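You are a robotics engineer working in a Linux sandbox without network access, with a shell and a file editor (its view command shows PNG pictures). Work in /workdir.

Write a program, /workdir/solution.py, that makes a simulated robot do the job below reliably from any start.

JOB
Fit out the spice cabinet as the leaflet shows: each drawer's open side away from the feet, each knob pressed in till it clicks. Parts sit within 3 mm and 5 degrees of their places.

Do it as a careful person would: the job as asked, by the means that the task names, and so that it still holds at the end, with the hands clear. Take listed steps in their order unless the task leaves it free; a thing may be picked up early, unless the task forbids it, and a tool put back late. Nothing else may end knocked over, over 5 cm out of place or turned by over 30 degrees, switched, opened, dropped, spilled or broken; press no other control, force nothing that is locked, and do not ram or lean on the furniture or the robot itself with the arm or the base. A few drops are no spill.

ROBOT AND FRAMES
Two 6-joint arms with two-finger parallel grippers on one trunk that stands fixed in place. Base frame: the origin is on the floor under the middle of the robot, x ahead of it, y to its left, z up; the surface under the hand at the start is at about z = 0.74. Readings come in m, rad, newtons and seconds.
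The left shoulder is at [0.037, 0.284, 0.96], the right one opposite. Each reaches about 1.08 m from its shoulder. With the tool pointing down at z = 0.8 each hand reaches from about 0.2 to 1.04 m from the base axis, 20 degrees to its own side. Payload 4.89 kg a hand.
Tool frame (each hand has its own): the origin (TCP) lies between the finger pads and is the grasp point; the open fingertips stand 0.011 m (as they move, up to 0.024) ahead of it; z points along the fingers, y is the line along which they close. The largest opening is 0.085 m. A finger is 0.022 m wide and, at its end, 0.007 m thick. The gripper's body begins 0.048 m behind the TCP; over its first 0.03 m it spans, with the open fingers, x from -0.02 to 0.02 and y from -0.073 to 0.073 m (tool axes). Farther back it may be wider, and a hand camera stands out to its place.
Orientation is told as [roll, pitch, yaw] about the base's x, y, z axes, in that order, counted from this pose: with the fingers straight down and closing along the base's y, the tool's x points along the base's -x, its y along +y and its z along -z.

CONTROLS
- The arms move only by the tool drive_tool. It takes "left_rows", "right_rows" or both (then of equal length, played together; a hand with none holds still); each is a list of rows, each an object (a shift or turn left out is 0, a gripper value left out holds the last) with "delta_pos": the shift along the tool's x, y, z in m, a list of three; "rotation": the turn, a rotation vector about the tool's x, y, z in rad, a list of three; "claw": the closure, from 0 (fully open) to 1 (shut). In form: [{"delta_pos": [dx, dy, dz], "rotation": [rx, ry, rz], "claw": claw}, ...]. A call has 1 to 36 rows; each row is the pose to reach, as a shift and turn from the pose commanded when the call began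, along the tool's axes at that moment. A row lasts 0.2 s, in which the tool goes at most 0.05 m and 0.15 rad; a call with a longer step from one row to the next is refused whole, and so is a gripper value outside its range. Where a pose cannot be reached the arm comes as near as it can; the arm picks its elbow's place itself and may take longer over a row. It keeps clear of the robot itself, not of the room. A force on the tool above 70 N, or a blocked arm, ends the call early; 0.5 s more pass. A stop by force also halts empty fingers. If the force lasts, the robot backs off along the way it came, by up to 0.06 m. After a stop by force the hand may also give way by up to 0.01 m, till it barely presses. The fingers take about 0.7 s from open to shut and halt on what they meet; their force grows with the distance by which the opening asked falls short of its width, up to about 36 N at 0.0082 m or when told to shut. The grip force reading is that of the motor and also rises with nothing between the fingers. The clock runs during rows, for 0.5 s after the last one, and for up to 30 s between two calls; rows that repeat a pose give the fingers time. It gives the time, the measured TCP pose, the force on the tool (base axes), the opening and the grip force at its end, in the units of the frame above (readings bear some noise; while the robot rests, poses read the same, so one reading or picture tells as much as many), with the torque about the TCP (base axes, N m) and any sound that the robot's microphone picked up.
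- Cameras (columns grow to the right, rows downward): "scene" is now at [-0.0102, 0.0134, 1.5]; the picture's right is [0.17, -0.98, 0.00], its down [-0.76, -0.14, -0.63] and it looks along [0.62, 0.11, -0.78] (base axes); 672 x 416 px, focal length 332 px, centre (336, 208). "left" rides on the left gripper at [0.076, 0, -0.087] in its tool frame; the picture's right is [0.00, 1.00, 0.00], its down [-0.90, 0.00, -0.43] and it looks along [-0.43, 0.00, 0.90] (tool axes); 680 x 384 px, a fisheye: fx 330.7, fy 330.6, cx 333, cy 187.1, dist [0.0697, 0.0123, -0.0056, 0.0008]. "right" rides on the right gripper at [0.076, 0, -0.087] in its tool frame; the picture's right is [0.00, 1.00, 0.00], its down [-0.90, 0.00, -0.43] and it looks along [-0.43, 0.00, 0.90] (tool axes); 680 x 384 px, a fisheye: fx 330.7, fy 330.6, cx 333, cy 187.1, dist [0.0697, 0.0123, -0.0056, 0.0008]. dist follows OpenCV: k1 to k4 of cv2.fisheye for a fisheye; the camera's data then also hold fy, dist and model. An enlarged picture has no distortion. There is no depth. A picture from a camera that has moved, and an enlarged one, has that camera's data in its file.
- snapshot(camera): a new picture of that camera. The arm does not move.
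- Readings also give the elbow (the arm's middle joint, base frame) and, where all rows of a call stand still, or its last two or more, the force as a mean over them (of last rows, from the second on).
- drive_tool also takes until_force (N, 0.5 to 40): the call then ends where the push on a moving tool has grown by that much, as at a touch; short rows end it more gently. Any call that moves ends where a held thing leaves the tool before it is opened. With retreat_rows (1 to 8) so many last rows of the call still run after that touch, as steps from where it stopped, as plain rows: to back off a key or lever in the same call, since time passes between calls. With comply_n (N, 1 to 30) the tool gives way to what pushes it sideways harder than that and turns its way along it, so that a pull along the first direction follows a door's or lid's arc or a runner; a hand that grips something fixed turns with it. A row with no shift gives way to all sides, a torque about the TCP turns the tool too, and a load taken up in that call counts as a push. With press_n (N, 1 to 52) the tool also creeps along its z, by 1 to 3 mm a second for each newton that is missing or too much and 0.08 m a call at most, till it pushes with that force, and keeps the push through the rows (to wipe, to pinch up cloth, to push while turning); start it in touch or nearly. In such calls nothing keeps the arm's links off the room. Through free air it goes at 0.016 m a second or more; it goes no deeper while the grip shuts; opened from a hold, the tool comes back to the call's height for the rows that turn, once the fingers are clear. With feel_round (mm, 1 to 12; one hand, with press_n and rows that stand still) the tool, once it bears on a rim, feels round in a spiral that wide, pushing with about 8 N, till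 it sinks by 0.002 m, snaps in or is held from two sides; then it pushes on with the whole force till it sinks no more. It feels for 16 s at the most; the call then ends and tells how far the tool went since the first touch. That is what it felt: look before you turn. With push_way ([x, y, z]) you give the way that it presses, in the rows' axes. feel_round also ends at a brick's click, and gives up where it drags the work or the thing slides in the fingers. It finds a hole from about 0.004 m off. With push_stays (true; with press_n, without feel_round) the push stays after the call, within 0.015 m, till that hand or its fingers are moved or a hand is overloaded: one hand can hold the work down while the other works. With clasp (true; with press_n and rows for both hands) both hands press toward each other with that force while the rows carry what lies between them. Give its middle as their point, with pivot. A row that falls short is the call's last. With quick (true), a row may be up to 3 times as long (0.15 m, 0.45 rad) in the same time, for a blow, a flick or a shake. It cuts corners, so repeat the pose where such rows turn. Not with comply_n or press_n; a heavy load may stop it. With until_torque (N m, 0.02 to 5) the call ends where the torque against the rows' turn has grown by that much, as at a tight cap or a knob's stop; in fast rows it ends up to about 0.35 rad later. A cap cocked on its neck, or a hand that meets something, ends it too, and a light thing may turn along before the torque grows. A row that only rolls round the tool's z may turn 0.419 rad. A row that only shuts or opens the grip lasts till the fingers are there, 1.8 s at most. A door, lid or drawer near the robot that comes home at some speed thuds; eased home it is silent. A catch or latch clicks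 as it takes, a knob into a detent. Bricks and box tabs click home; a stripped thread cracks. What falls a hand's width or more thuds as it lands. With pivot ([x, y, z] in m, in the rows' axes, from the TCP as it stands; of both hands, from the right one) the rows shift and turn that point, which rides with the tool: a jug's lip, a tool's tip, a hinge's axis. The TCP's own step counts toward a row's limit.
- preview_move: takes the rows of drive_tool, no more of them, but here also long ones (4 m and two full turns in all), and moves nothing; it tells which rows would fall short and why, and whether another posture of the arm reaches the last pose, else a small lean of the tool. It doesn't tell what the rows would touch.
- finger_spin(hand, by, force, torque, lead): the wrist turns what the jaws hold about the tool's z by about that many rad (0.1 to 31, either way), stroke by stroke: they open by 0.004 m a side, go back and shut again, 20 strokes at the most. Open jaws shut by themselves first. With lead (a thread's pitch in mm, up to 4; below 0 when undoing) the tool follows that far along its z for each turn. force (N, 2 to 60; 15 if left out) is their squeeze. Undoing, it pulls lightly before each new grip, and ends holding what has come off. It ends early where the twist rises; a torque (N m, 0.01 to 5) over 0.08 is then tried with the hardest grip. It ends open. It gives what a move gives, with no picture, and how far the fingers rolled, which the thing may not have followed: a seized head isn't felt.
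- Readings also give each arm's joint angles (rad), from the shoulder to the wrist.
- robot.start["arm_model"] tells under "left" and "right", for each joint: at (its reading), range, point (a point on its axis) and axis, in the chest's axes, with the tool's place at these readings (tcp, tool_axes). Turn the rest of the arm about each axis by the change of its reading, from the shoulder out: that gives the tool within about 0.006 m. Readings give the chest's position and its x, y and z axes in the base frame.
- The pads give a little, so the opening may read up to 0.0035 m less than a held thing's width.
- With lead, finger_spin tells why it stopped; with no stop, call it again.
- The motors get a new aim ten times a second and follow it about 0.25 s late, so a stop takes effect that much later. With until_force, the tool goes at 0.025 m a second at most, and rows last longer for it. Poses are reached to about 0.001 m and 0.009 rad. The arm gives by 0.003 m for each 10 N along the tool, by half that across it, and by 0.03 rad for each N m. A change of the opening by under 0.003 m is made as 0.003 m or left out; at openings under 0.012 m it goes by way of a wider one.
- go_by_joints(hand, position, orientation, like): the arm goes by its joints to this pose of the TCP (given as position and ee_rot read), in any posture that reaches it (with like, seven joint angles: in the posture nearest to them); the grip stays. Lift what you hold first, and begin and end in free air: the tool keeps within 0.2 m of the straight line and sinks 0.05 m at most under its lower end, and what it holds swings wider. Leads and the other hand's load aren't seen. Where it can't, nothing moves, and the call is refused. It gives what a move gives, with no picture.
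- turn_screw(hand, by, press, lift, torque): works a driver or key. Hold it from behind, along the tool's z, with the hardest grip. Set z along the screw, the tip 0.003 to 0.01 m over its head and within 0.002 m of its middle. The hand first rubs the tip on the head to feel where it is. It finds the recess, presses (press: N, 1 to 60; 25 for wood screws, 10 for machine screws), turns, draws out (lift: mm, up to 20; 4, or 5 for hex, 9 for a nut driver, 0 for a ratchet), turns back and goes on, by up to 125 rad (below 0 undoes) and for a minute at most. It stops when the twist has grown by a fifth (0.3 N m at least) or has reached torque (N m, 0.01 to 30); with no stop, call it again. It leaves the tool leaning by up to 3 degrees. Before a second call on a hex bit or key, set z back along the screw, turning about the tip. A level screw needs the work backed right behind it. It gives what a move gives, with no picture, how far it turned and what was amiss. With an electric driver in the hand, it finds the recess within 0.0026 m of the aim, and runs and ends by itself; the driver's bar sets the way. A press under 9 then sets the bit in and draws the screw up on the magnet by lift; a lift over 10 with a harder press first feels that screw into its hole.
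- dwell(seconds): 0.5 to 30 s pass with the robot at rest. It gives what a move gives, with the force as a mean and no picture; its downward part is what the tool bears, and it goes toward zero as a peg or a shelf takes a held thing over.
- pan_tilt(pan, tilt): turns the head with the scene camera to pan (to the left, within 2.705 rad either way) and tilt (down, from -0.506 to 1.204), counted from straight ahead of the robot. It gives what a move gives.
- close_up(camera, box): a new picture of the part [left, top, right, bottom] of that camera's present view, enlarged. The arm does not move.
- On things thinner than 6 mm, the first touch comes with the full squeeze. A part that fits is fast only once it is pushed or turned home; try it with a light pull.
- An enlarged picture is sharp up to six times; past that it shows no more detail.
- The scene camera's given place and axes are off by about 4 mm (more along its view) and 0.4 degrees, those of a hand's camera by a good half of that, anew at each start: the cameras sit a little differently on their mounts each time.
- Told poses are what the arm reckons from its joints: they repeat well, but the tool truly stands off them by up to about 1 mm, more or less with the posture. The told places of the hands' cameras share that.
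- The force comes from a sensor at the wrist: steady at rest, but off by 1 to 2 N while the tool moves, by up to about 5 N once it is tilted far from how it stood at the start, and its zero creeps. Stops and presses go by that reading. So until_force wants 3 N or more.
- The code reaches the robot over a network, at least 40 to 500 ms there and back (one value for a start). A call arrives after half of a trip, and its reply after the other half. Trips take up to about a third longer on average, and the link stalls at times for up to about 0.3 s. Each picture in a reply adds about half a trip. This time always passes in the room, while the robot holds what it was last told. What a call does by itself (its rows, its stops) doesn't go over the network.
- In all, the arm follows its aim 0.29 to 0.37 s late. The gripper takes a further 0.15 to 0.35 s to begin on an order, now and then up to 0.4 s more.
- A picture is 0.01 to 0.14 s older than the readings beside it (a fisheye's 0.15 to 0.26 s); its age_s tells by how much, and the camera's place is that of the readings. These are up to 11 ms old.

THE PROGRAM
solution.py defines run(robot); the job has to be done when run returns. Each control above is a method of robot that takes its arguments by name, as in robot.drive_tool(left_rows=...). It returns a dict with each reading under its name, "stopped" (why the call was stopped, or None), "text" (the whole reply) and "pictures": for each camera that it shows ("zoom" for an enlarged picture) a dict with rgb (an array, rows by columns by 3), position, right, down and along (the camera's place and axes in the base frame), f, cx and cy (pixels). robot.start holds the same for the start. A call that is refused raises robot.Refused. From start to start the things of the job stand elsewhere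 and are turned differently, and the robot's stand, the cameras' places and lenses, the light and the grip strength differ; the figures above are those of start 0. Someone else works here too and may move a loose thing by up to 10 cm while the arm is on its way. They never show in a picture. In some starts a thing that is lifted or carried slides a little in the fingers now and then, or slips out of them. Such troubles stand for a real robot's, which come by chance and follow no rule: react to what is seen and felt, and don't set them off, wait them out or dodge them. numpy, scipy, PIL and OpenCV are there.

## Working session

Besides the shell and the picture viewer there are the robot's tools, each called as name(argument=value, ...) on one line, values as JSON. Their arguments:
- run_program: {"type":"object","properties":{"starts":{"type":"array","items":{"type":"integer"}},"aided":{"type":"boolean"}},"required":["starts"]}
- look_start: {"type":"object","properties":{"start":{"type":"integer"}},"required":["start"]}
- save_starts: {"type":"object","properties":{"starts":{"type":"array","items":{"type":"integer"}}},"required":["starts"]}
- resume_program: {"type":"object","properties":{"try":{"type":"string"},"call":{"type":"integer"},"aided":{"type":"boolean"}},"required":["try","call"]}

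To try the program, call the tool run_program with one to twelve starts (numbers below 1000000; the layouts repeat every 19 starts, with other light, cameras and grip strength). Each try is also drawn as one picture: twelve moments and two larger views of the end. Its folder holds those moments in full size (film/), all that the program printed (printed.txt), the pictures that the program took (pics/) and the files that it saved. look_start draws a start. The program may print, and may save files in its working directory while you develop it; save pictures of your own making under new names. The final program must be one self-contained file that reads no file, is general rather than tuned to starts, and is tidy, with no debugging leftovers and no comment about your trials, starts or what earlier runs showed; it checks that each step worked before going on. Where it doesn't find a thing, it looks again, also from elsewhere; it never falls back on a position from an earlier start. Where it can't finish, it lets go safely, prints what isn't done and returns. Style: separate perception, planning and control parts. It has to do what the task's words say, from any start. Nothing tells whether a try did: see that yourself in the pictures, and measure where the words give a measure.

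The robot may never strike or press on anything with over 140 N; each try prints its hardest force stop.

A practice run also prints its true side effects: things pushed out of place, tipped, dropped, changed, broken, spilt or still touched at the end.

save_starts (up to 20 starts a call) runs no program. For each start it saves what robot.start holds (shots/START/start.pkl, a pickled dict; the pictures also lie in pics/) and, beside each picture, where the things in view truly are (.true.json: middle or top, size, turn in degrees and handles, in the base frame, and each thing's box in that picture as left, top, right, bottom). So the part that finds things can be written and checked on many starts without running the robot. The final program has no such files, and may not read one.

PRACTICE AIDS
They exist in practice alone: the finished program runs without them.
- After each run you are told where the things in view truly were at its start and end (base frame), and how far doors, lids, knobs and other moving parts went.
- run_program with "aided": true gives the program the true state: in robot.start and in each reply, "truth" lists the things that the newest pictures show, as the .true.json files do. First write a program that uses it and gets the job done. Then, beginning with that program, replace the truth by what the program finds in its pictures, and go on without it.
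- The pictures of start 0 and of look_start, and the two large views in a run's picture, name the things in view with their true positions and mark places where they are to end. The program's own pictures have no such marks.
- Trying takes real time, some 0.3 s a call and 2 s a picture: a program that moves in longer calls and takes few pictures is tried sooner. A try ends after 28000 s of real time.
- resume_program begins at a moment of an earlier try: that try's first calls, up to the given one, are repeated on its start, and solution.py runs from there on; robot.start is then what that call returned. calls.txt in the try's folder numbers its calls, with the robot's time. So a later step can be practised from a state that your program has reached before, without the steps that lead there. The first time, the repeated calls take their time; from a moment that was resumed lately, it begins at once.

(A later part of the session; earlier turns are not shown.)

View /workdir/runs/003_start0/film.png

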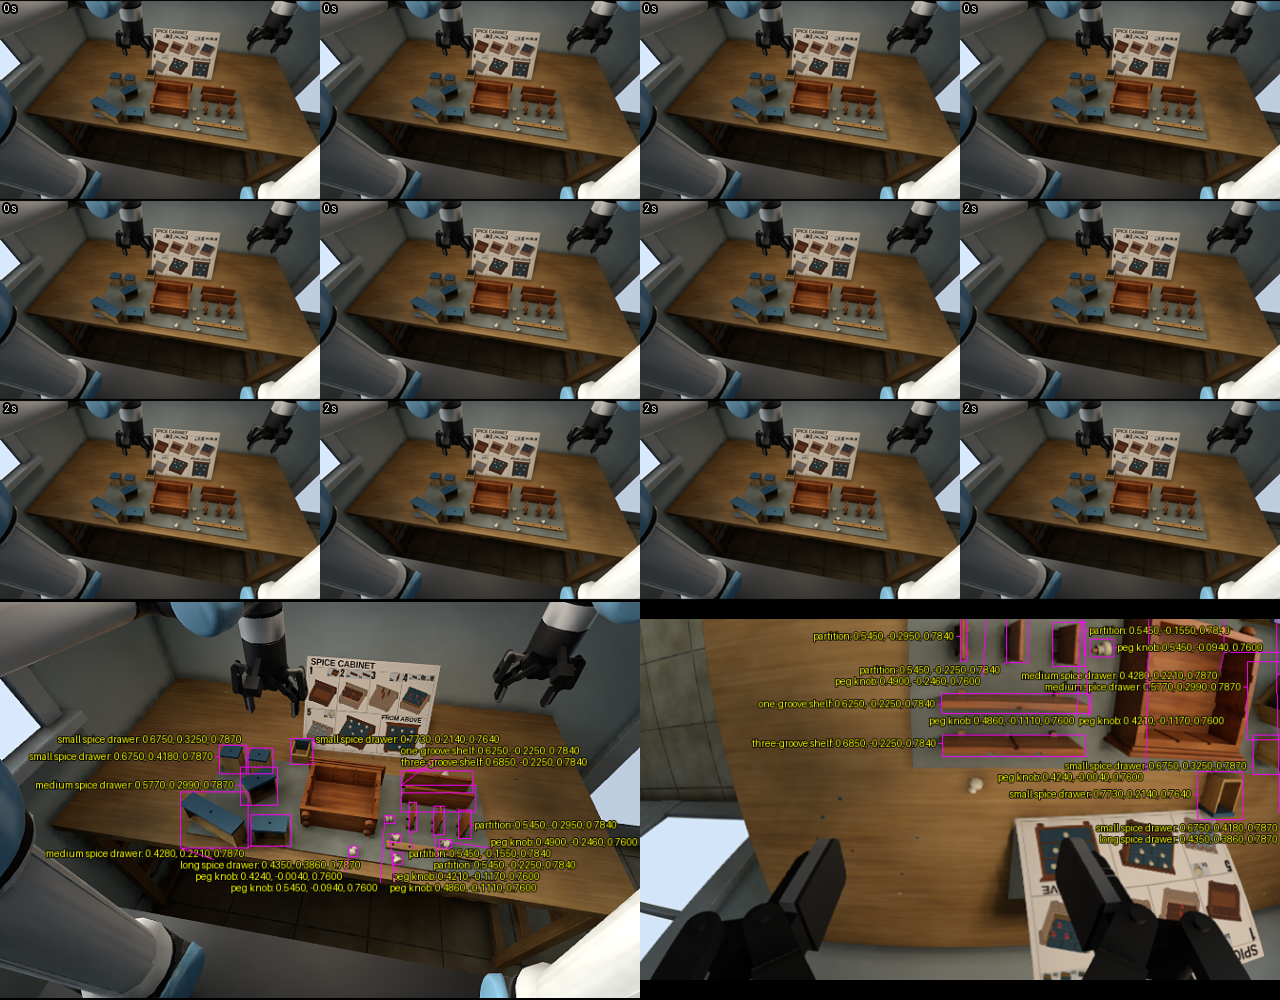

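View /workdir/runs/003_start0/pics/001_zoom.png

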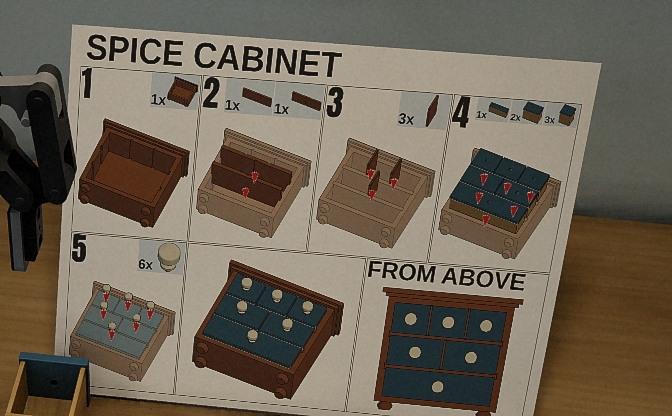

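```bash
cd /workdir; mkdir -p tmp; cat > mont.py <<'EOF'
import sys, cv2, numpy as np
def mont(files, cols, scale=1.0):
    ims=[cv2.imread(f) if isinstance(f,str) else f for f in files]
    h=max(i.shape[0] for i in ims); w=max(i.shape[1] for i in ims)
    rows=(len(ims)+cols-1)//cols
    out=np.zeros((rows*h,cols*w,3),np.uint8)
    for k,i in enumerate(ims):
        r,c=divmod(k,cols); out[r*h:r*h+i.shape[0],c*w:c*w+i.shape[1]]=i
    if scale!=1: out=cv2.resize(out,None,fx=scale,fy=scale,interpolation=cv2.INTER_AREA if scale<1 else cv2.INTER_CUBIC)
    return out
if __name__=='__main__':
    cv2.imwrite(sys.argv[1],mont(sys.argv[4:],int(sys.argv[2]),float(sys.argv[3])))
EOF
python3 mont.py tmp/a.png 2 1 runs/003_start0/pics/00[2-5]_zoom.png; python3 mont.py tmp/b.png 2 1 runs/003_start0/pics/00[6-8]_zoom.png
```

```text
(no output)
```

View /workdir/tmp/a.png

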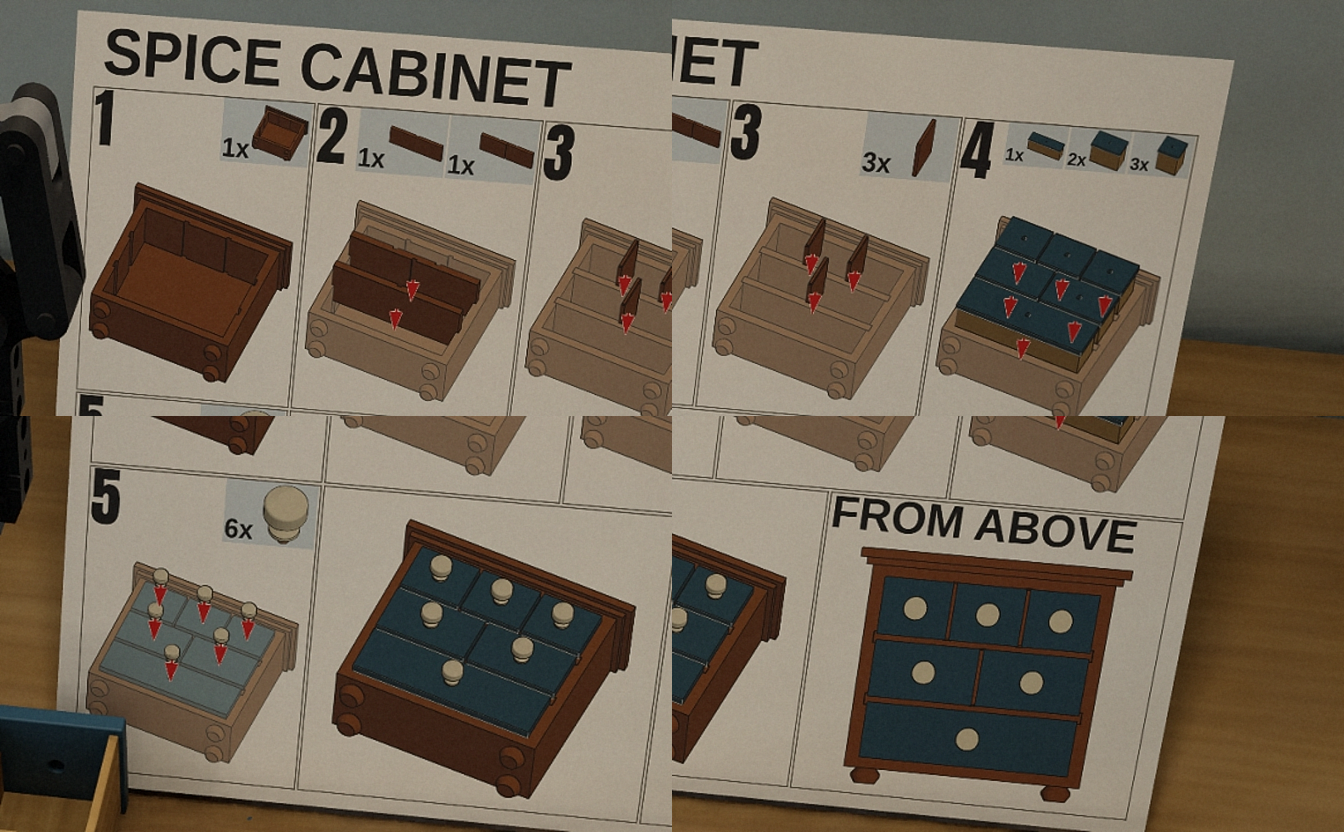

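View /workdir/tmp/b.png

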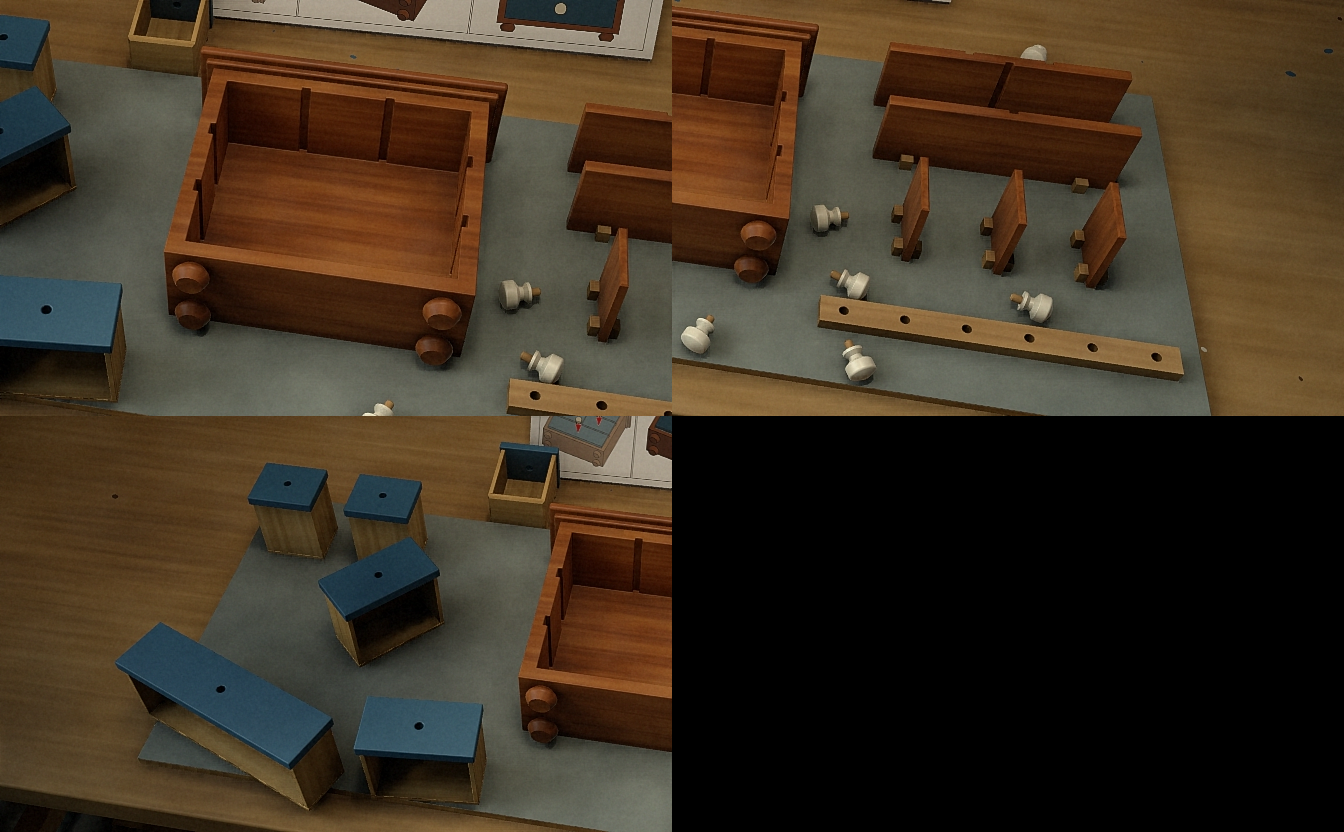

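```bash
cd /workdir; cat > solution.py <<'EOF'
import numpy as np, pickle
def proj(p,pic):
    d=np.array(p)-pic['position']
    z=d@pic['along']
    return np.array([pic['cx']+pic['f']*(d@pic['right'])/z, pic['cy']+pic['f']*(d@pic['down'])/z])
def run(robot):
    sh=[t for t in robot.start['truth'] if t['name']=='one-groove shelf'][0]['centre']
    pic=robot.start['pictures']['scene']
    o=np.array(sh)
    for (x0,x1,y0,y1) in ((-0.24,0.2,0.25,0.72),(-0.24,0.2,-0.15,0.42),(0.05,0.22,0.18,0.52)):
        pts=np.array([proj([o[0]+a,o[1]+b,z],pic) for a in (x0,x1) for b in (y0,y1) for z in (0.75,0.8)])
        box=[int(pts[:,0].min()),int(pts[:,1].min()),int(pts[:,0].max()),int(pts[:,1].max())]
        robot.close_up(camera='scene',box=box)
EOF
python3 - <<'EOF'
import pickle,cv2
from mont import mont
ims=[]
for s in range(19):
    d=pickle.load(open(f'/workdir/shots/{s}/start.pkl','rb'))
    im=d['pictures']['scene']['rgb'][:,:,::-1].copy()
    cv2.putText(im,str(s),(10,30),0,1,(0,255,255),2)
    ims.append(im)
    print(s,d['left_position'],d['right_position'],d['head pan, tilt'],d['chest position'],d['pictures']['scene']['position'],d['pictures']['scene']['f'],d['pictures']['left']['f'])
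cv2.imwrite('/workdir/tmp/a.png',mont(ims,4,0.6))
EOF
```

```text
0 [0.5211, 0.2057, 1.1109] [0.6369, -0.3078, 1.1206] [0.175, 0.888] [-0.0002, -0.0, 0.9599] [-0.0102  0.0134  1.5   ] 332.4 330.7
1 [0.5788, 0.2305, 1.0169] [0.6802, -0.2379, 1.0332] [0.031, 0.92] [0.0, 0.0001, 0.9601] [-0.0108  0.0024  1.4976] 272.7 330.7
2 [0.5716, 0.2235, 1.1217] [0.5871, -0.3517, 1.1064] [0.014, 0.918] [-0.0002, 0.0001, 0.96] [-1.0800e-02  1.0000e-03  1.4977e+00] 270.8 330.7
3 [0.6298, 0.1763, 1.0621] [0.6837, -0.3524, 1.062] [0.084, 0.857] [0.0, 0.0002, 0.96] [-0.0077  0.0066  1.5024] 309.8 330.7
4 [0.5511, 0.1044, 1.0888] [0.5141, -0.321, 1.0209] [0.136, 0.901] [0.0001, 0.0001, 0.9599] [-0.0105  0.0104  1.499 ] 286.1 330.7
5 [0.5462, 0.127, 1.1046] [0.6406, -0.4268, 1.0587] [-0.166, 1.004] [-0.0001, 0.0, 0.9601] [-0.0168 -0.0115  1.4915] 282.5 330.7
6 [0.5338, 0.1721, 1.0801] [0.5094, -0.3629, 1.0655] [-0.056, 0.909] [-0.0, 0.0002, 0.9599] [-0.0104 -0.0042  1.4984] 258.4 330.7
7 [0.5272, 0.1898, 1.0307] [0.6366, -0.3226, 1.1179] [0.04, 0.853] [0.0001, 0.0001, 0.96] [-0.0073  0.0032  1.5026] 345.4 330.7
8 [0.5256, 0.1947, 1.0182] [0.4986, -0.2562, 1.1201] [0.147, 0.908] [0.0001, -0.0, 0.9601] [-0.0109  0.0111  1.4986] 318.7 330.7
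9 [0.6099, 0.4451, 1.0217] [0.5417, -0.1446, 1.0461] [0.258, 0.988] [0.0, -0.0001, 0.9599] [-0.0168  0.0183  1.4918] 297.4 330.7
10 [0.5481, 0.1138, 1.0589] [0.5358, -0.3194, 1.0715] [-0.141, 0.935] [-0.0001, -0.0001, 0.9598] [-0.0124 -0.0104  1.4964] 320.5 330.7
11 [0.5458, 0.1283, 1.0295] [0.5315, -0.2899, 1.0407] [-0.099, 0.974] [0.0001, -0.0, 0.9599] [-0.0145 -0.0072  1.4936] 296.4 330.7
12 [0.5111, 0.2305, 1.0818] [0.5722, -0.3184, 1.0359] [0.003, 0.862] [-0.0, 0.0, 0.96] [-7.700e-03  3.000e-04  1.502e+00] 332.3 330.7
13 [0.546, 0.2578, 1.0434] [0.5484, -0.1168, 1.0309] [0.175, 0.949] [-0.0002, 0.0, 0.96] [-0.0137  0.0128  1.4953] 343.3 330.7
14 [0.5189, 0.2127, 1.0189] [0.6593, -0.2856, 1.0839] [0.084, 0.944] [-0.0, 0.0, 0.9601] [-0.0125  0.0061  1.4957] 312.1 330.7
15 [0.6543, 0.2, 1.023] [0.522, -0.2042, 1.0485] [0.089, 0.888] [0.0001, 0.0, 0.9602] [-0.0094  0.0069  1.5   ] 336.5 330.7
16 [0.5503, 0.1069, 1.0719] [0.5089, -0.39, 1.0652] [-0.19, 0.981] [0.0002, 0.0, 0.96] [-0.0158 -0.0135  1.493 ] 250.9 330.7
17 [0.5992, 0.1876, 1.0746] [0.6415, -0.4103, 1.0757] [0.038, 0.892] [0.0, 0.0, 0.9601] [-0.0093  0.0029  1.4997] 258.3 330.7
18 [0.5554, 0.2895, 1.0701] [0.6404, -0.3068, 1.0985] [0.175, 0.881] [0.0001, 0.0, 0.96] [-0.0099  0.0134  1.5006] 334.1 330.7
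```

View /workdir/tmp/a.png

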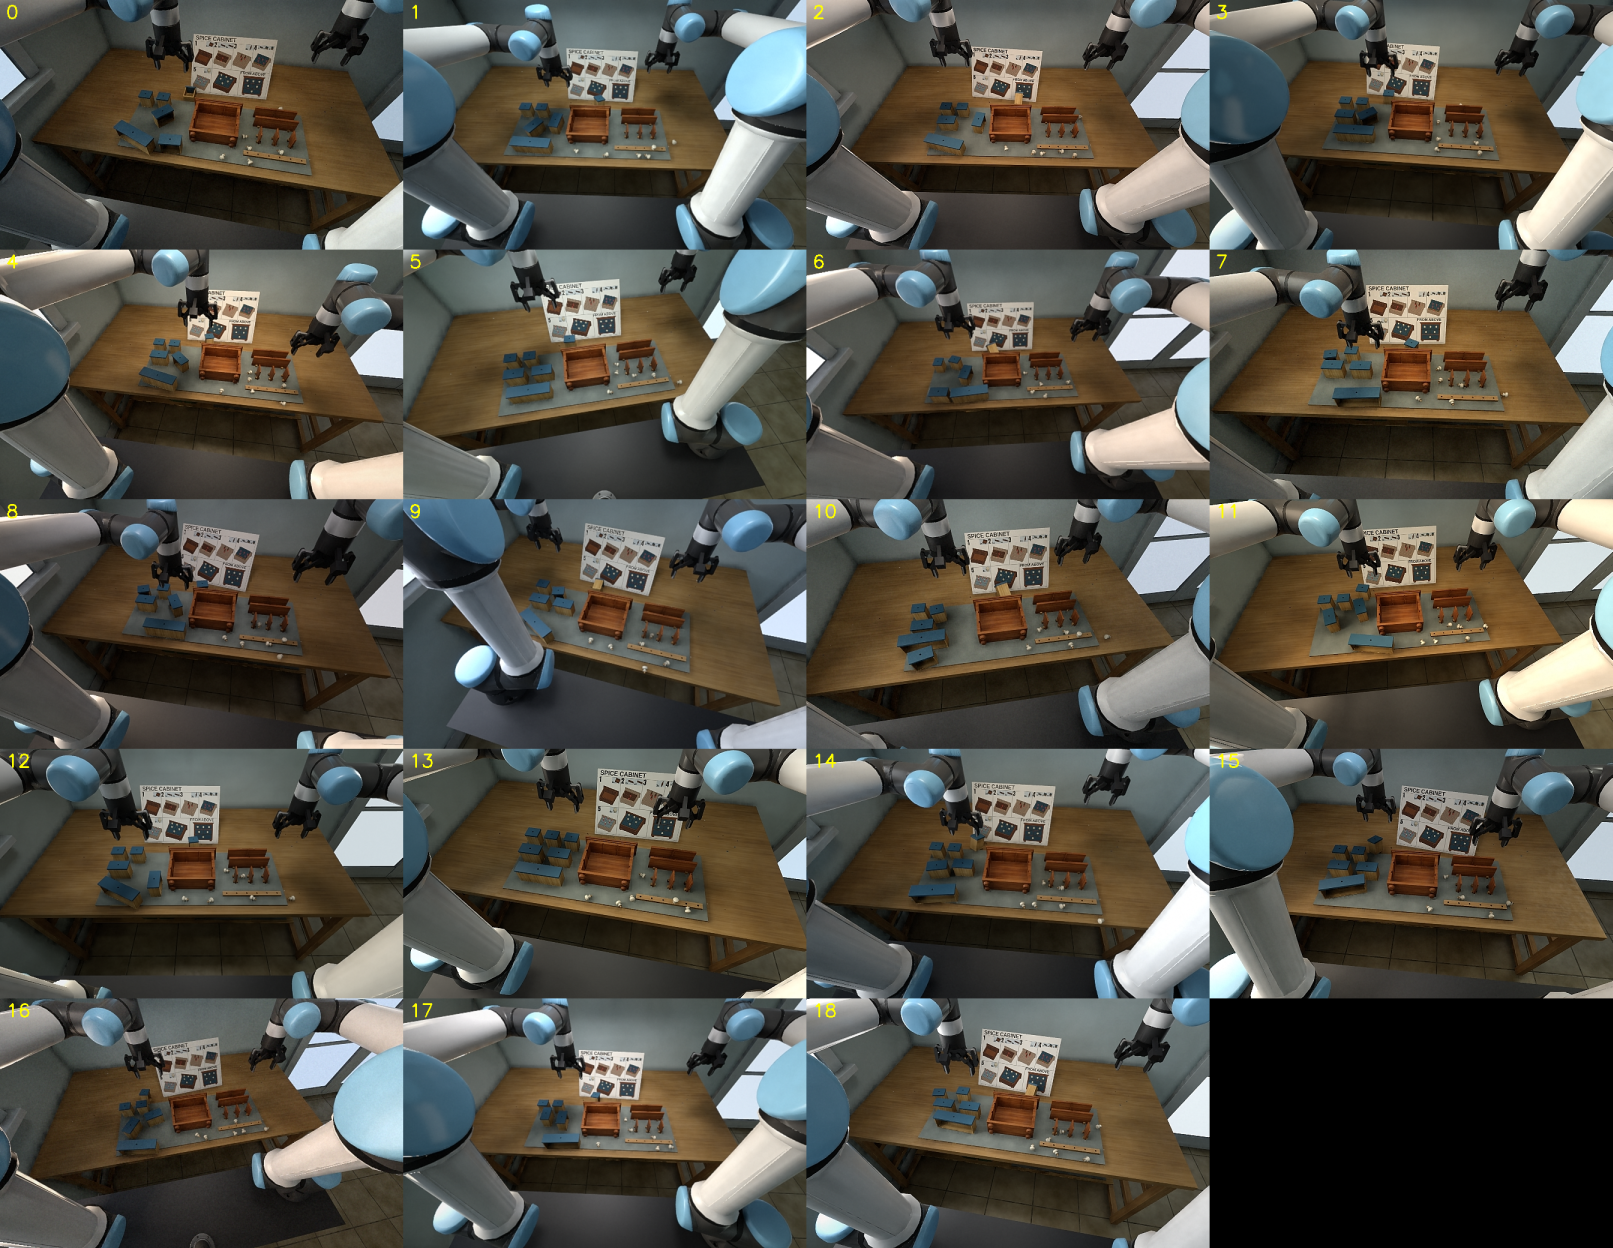

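```bash
cd /workdir; cat > lib0.py <<'EOF'
import numpy as np, pickle, time
from scipy.spatial.transform import Rotation as Rot
R0=np.diag([-1.,1.,-1.])
def rpy2R(r): return Rot.from_euler('xyz',r).as_matrix()@R0
def R2rpy(R): return Rot.from_matrix(R@R0).as_euler('xyz')
def tool(yaw=0,pitch=0,roll=0): return rpy2R(np.radians([roll,pitch,yaw]))
class Bot:
    def __init__(s,robot):
        s.r=robot; s.last=dict(robot.start); s.cmd={h:s.pose(h) for h in('left','right')}
    def pose(s,h): return np.array(s.last[h+'_position']),rpy2R(s.last[h+'_ee_rot'])
    def upd(s,r):
        s.last.update(r); return r
    def rows(s,h,p,R,step=0.04,rstep=0.13,claw=None,hold=0):
        p0,Rc=s.cmd[h]
        d=Rc.T@(np.array(p)-p0); w=Rot.from_matrix(Rc.T@R).as_rotvec()
        n=max(1,int(np.ceil(max(np.linalg.norm(d)/step,np.linalg.norm(w)/rstep))))
        rows=[{'delta_pos':list(d*k/n),'rotation':list(w*k/n)} for k in range(1,n+1)]
        rows+=[dict(rows[-1]) for _ in range(hold)]
        if claw is not None:
            for r in rows: r['claw']=claw
        return rows
    def move(s,h,p,R=None,step=0.04,claw=None,hold=0,**kw):
        if R is None: R=s.cmd[h][1]
        r=s.upd(s.r.drive_tool(**{h+'_rows':s.rows(h,p,R,step=step,claw=claw,hold=hold)},**kw))
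        s.cmd[h]=(np.array(p,float),R) if not r['stopped'] else s.pose(h)
        return r
    def err(s,h):
        p,R=s.pose(h); pc,Rc=s.cmd[h]
        return np.round((p-pc)*1000,2),np.round(Rot.from_matrix(R@Rc.T).as_rotvec()*1000,1)
CAM=np.array([0.076,0,-0.087]); TILT=np.degrees(np.arctan2(0.43,0.903))
def look_pose(target,dist,yaw=0,lean=0):
    R=tool(yaw,TILT-lean)
    along=R@np.array([-0.43,0,0.903])
    return np.array(target)-along*dist-R@CAM,R
EOF
cat > body.py <<'EOF'
def run(robot):
    b=Bot(robot)
    sh=np.array([t for t in robot.start['truth'] if t['name']=='one-groove shelf'][0]['centre'])
    o=np.array([sh[0]-0.025,sh[1]+0.275,0.0])
    def shots(h,boxes):
        for bx in boxes: robot.close_up(camera=h,box=bx)
    def go(h,t,d,yaw=0,lean=0):
        p,R=look_pose(t,d,yaw,lean)
        t0=time.time()
        r=b.move(h,p,R,hold=2)
        print(h,b.err(h),r['time_s'],list(r['pictures']),time.time()-t0)
        return r
    r=go('left',o+[0,0,0.83],0.25)
    print(r['text']); print(r.keys())
    robot.snapshot(camera='left')
    shots('left',[[160,80,506,294]])
    for dx,dy in((0.07,0.09),(0.07,-0.09),(-0.07,-0.09),(-0.07,0.09),(0.07,0)):
        go('left',o+[dx,dy,0.83],0.2)
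        shots('left',[[233,127,433,247]])
    go('left',o+[-0.07,0.17,0.83],0.2)
    shots('left',[[233,127,433,247]])
    go('left',o+[-0.05,0.25,0.83],0.3)
    for t in ([0.685,-0.225,0.82],[0.655,-0.14,0.82],[0.655,-0.31,0.82],[0.545,-0.225,0.82],[0.545,-0.095,0.76],[0.46,-0.13,0.76]):
        go('right',t,0.22)
        shots('right',[[233,127,433,247]] if t[2]>0.8 else [[283,157,383,217]])
EOF
cat lib0.py body.py > solution.py
```

```text
(no output)
```

run_program(starts=[0], aided=true)

```text
start 0: the program ran to its end; ended at 34 s after 28 calls; force stops 0; side effects: none; picture: runs/004_start0/film.png
truly, at the start (base frame, m): three-groove shelf middle [0.685, -0.225, 0.784], turned -90.0 degrees; one-groove shelf middle [0.625, -0.225, 0.784], turned -90.0 degrees; partition middle [0.545, -0.155, 0.784], turned -90.0 degrees; partition middle [0.545, -0.225, 0.784], turned -90.0 degrees; partition middle [0.545, -0.295, 0.784], turned -90.0 degrees; small spice drawer middle [0.675, 0.418, 0.787], turned -90.0 degrees; small spice drawer middle [0.675, 0.325, 0.787], turned -90.0 degrees; small spice drawer middle [0.773, 0.214, 0.764], turned 91.0 degrees; medium spice drawer middle [0.577, 0.299, 0.787], turned 136.0 degrees; medium spice drawer middle [0.428, 0.221, 0.787], turned 95.0 degrees; long spice drawer middle [0.435, 0.386, 0.787], turned 68.0 degrees; peg knob middle [0.421, -0.117, 0.76], turned -84.0 degrees; peg knob middle [0.424, -0.004, 0.76], turned 86.0 degrees; peg knob middle [0.49, -0.246, 0.76], turned -36.0 degrees; peg knob middle [0.486, -0.111, 0.76], turned -41.0 degrees; peg knob middle [0.545, -0.094, 0.76], turned 175.0 degrees
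truly, at the end (base frame, m): three-groove shelf middle [0.685, -0.225, 0.784], turned -90.0 degrees; one-groove shelf middle [0.625, -0.225, 0.784], turned -90.0 degrees; partition middle [0.545, -0.155, 0.784], turned -90.0 degrees; partition middle [0.545, -0.225, 0.784], turned -90.0 degrees; partition middle [0.545, -0.295, 0.784], turned -90.0 degrees; small spice drawer middle [0.675, 0.418, 0.787], turned -90.0 degrees; small spice drawer middle [0.675, 0.325, 0.787], turned -90.0 degrees; small spice drawer middle [0.773, 0.214, 0.764], turned 91.0 degrees; medium spice drawer middle [0.577, 0.299, 0.787], turned 136.0 degrees; medium spice drawer middle [0.428, 0.221, 0.787], turned 95.0 degrees; long spice drawer middle [0.435, 0.386, 0.787], turned 68.0 degrees; peg knob middle [0.421, -0.117, 0.76], turned -84.0 degrees; peg knob middle [0.424, -0.004, 0.76], turned 86.0 degrees; peg knob middle [0.49, -0.246, 0.76], turned -36.0 degrees; peg knob middle [0.486, -0.111, 0.76], turned -41.0 degrees; peg knob middle [0.545, -0.094, 0.76], turned 175.0 degrees
ft_ee_rot: [-0.002, 0.443, -0.002]
left_ft_force: [0.6, 0.1, -0.8]
left_mean force: [0.73, -0.51, -0.45]
left_ft_torque: [-0.04, 0.12, 0.03]
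left_finger_gap: 0.085
left_finger_force: 0.1
left_joint angles: [0.326, 0.714, 0.0, 0.991, 1.283, 1.433, 0.295]
left_elbow: [0.321, 0.3238, 1.2809]
right_position: [0.6368, -0.3082, 1.1206]
right_ee_rot: [0.0, 0.0, 0.002]
right_ft_force: [0.1, 0.1, -0.4]
right_mean force: [-0.01, 0.1, -0.23]
right_ft_torque: [-0.01, 0.02, -0.02]
right_finger_gap: 0.085
right_finger_force: 0.1
right_joint angles: [-0.038, 0.19, 0.0, 1.419, 1.609, 1.571, -0.04]
right_elbow: [0.141, -0.4161, 1.3768]
left joints allow a turn about the tool's z of: [3.316, -2.618]
chest position: [-0.0002, -0.0, 0.9599]
chest axes: [[1.0, -0.0001, 0.0], [0.0001, 1.0, 0.0], [0.0, 0.0, 1.0]]
head pan, tilt: [0.175, 0.888]
dict_keys(['stopped', 'text', 'time_s', 'left_position', 'left_ee_rot', 'left_ft_force', 'left_mean force', 'left_ft_torque', 'left_finger_gap', 'left_finger_force', 'left_joint angles', 'left_elbow', 'right_position', 'right_ee_rot', 'right_ft_force', 'right_mean force', 'right_ft_torque', 'right_finger_gap', 'right_finger_force', 'right_joint angles', 'right_elbow', "left joints allow a turn about the tool's z of", 'chest position', 'chest axes', 'head pan, tilt', 'truth', 'pictures'])
left (array([-0.11, -0.9 ,  0.09]), array([-1.8, -1.4, -3.1])) 5.0 [] 0.5181539058685303
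left (array([-0.11, -0.6 , -0.01]), array([-1.8, -1.4, -1.1])) 7.4 [] 0.5572090148925781
left (array([-0.21, -0.8 ,  0.49]), array([-1.8, -1.4, -3.1])) 9.7 [] 0.5016818046569824
left (array([-0.21, -0.5 , -0.21]), array([-1.8, -1.4, -3.1])) 12.2 [] 0.5612499713897705
left (array([-0.01, -0.5 , -0.01]), array([-1.8, -1.4, -3.1])) 14.7 [] 0.5804922580718994
left (array([ 0.39, -0.7 , -0.11]), array([-1.8, -2.4, -1.1])) 17.4 [] 0.5954902172088623
left (array([-0.31, -0.4 ,  0.28]), array([-1.8, -1.4, -1.1])) 19.7 [] 0.46694159507751465
right (array([-0.11, -0.3 , -0.11]), array([-1.8, -3.4,  2.9])) 22.1 [] 0.5562283992767334
right (array([-0.21, -0.2 , -0.11]), array([-1.8, -3.4,  4.9])) 24.2 [] 0.4407176971435547
right (array([ 0.09, -0.1 , -0.11]), array([ 0. , -3.4,  4. ])) 26.7 [] 0.535325288772583
right (array([ 0.39, -0.1 , -0.11]), array([-1.8, -3.4,  4.9])) 29.0 [] 0.5032742023468018
right (array([ 0.09,  0.3 , -0.51]), array([-1.8, -3.4,  4.9])) 31.4 [] 0.5292727947235107
right (array([ 0.09, -0.7 , -0.61]), array([-1.8, -3.4,  2.9])) 33.5 [] 0.43978142738342285
```

```bash
cd /workdir; ls runs/004_start0/pics/*.png; cat runs/004_start0/pics/00[12]*.json; python3 mont.py tmp/a.png 2 1 $(ls runs/004_start0/pics/*.png | sed -n 4,11p);  python3 mont.py tmp/b.png 2 1 $(ls runs/004_start0/pics/*.png | sed -n 12,19p)
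```

```text
runs/004_start0/pics/000_left.png
runs/004_start0/pics/000_right.png
runs/004_start0/pics/000_scene.png
runs/004_start0/pics/002_left.png
runs/004_start0/pics/003_zoom.png
runs/004_start0/pics/005_zoom.png
runs/004_start0/pics/008_zoom.png
runs/004_start0/pics/010_zoom.png
runs/004_start0/pics/013_zoom.png
runs/004_start0/pics/015_zoom.png
runs/004_start0/pics/018_zoom.png
runs/004_start0/pics/021_zoom.png
runs/004_start0/pics/024_zoom.png
runs/004_start0/pics/026_zoom.png
runs/004_start0/pics/028_zoom.png
runs/004_start0/pics/031_zoom.png
runs/004_start0/pics/033_zoom.png
{"position": [0.6011, 0.0494, 1.0805], "right": [0.0002, 1.0, -0.0006], "down": [1.0, -0.0002, 0.0018], "along": [0.0018, -0.0007, -1.0], "f": 330.7, "cx": 333.0, "cy": 187.1, "fy": 330.6, "dist": [0.0697, 0.0123, -0.0056, 0.0008], "model": "fisheye", "age_s": 0.242}
```

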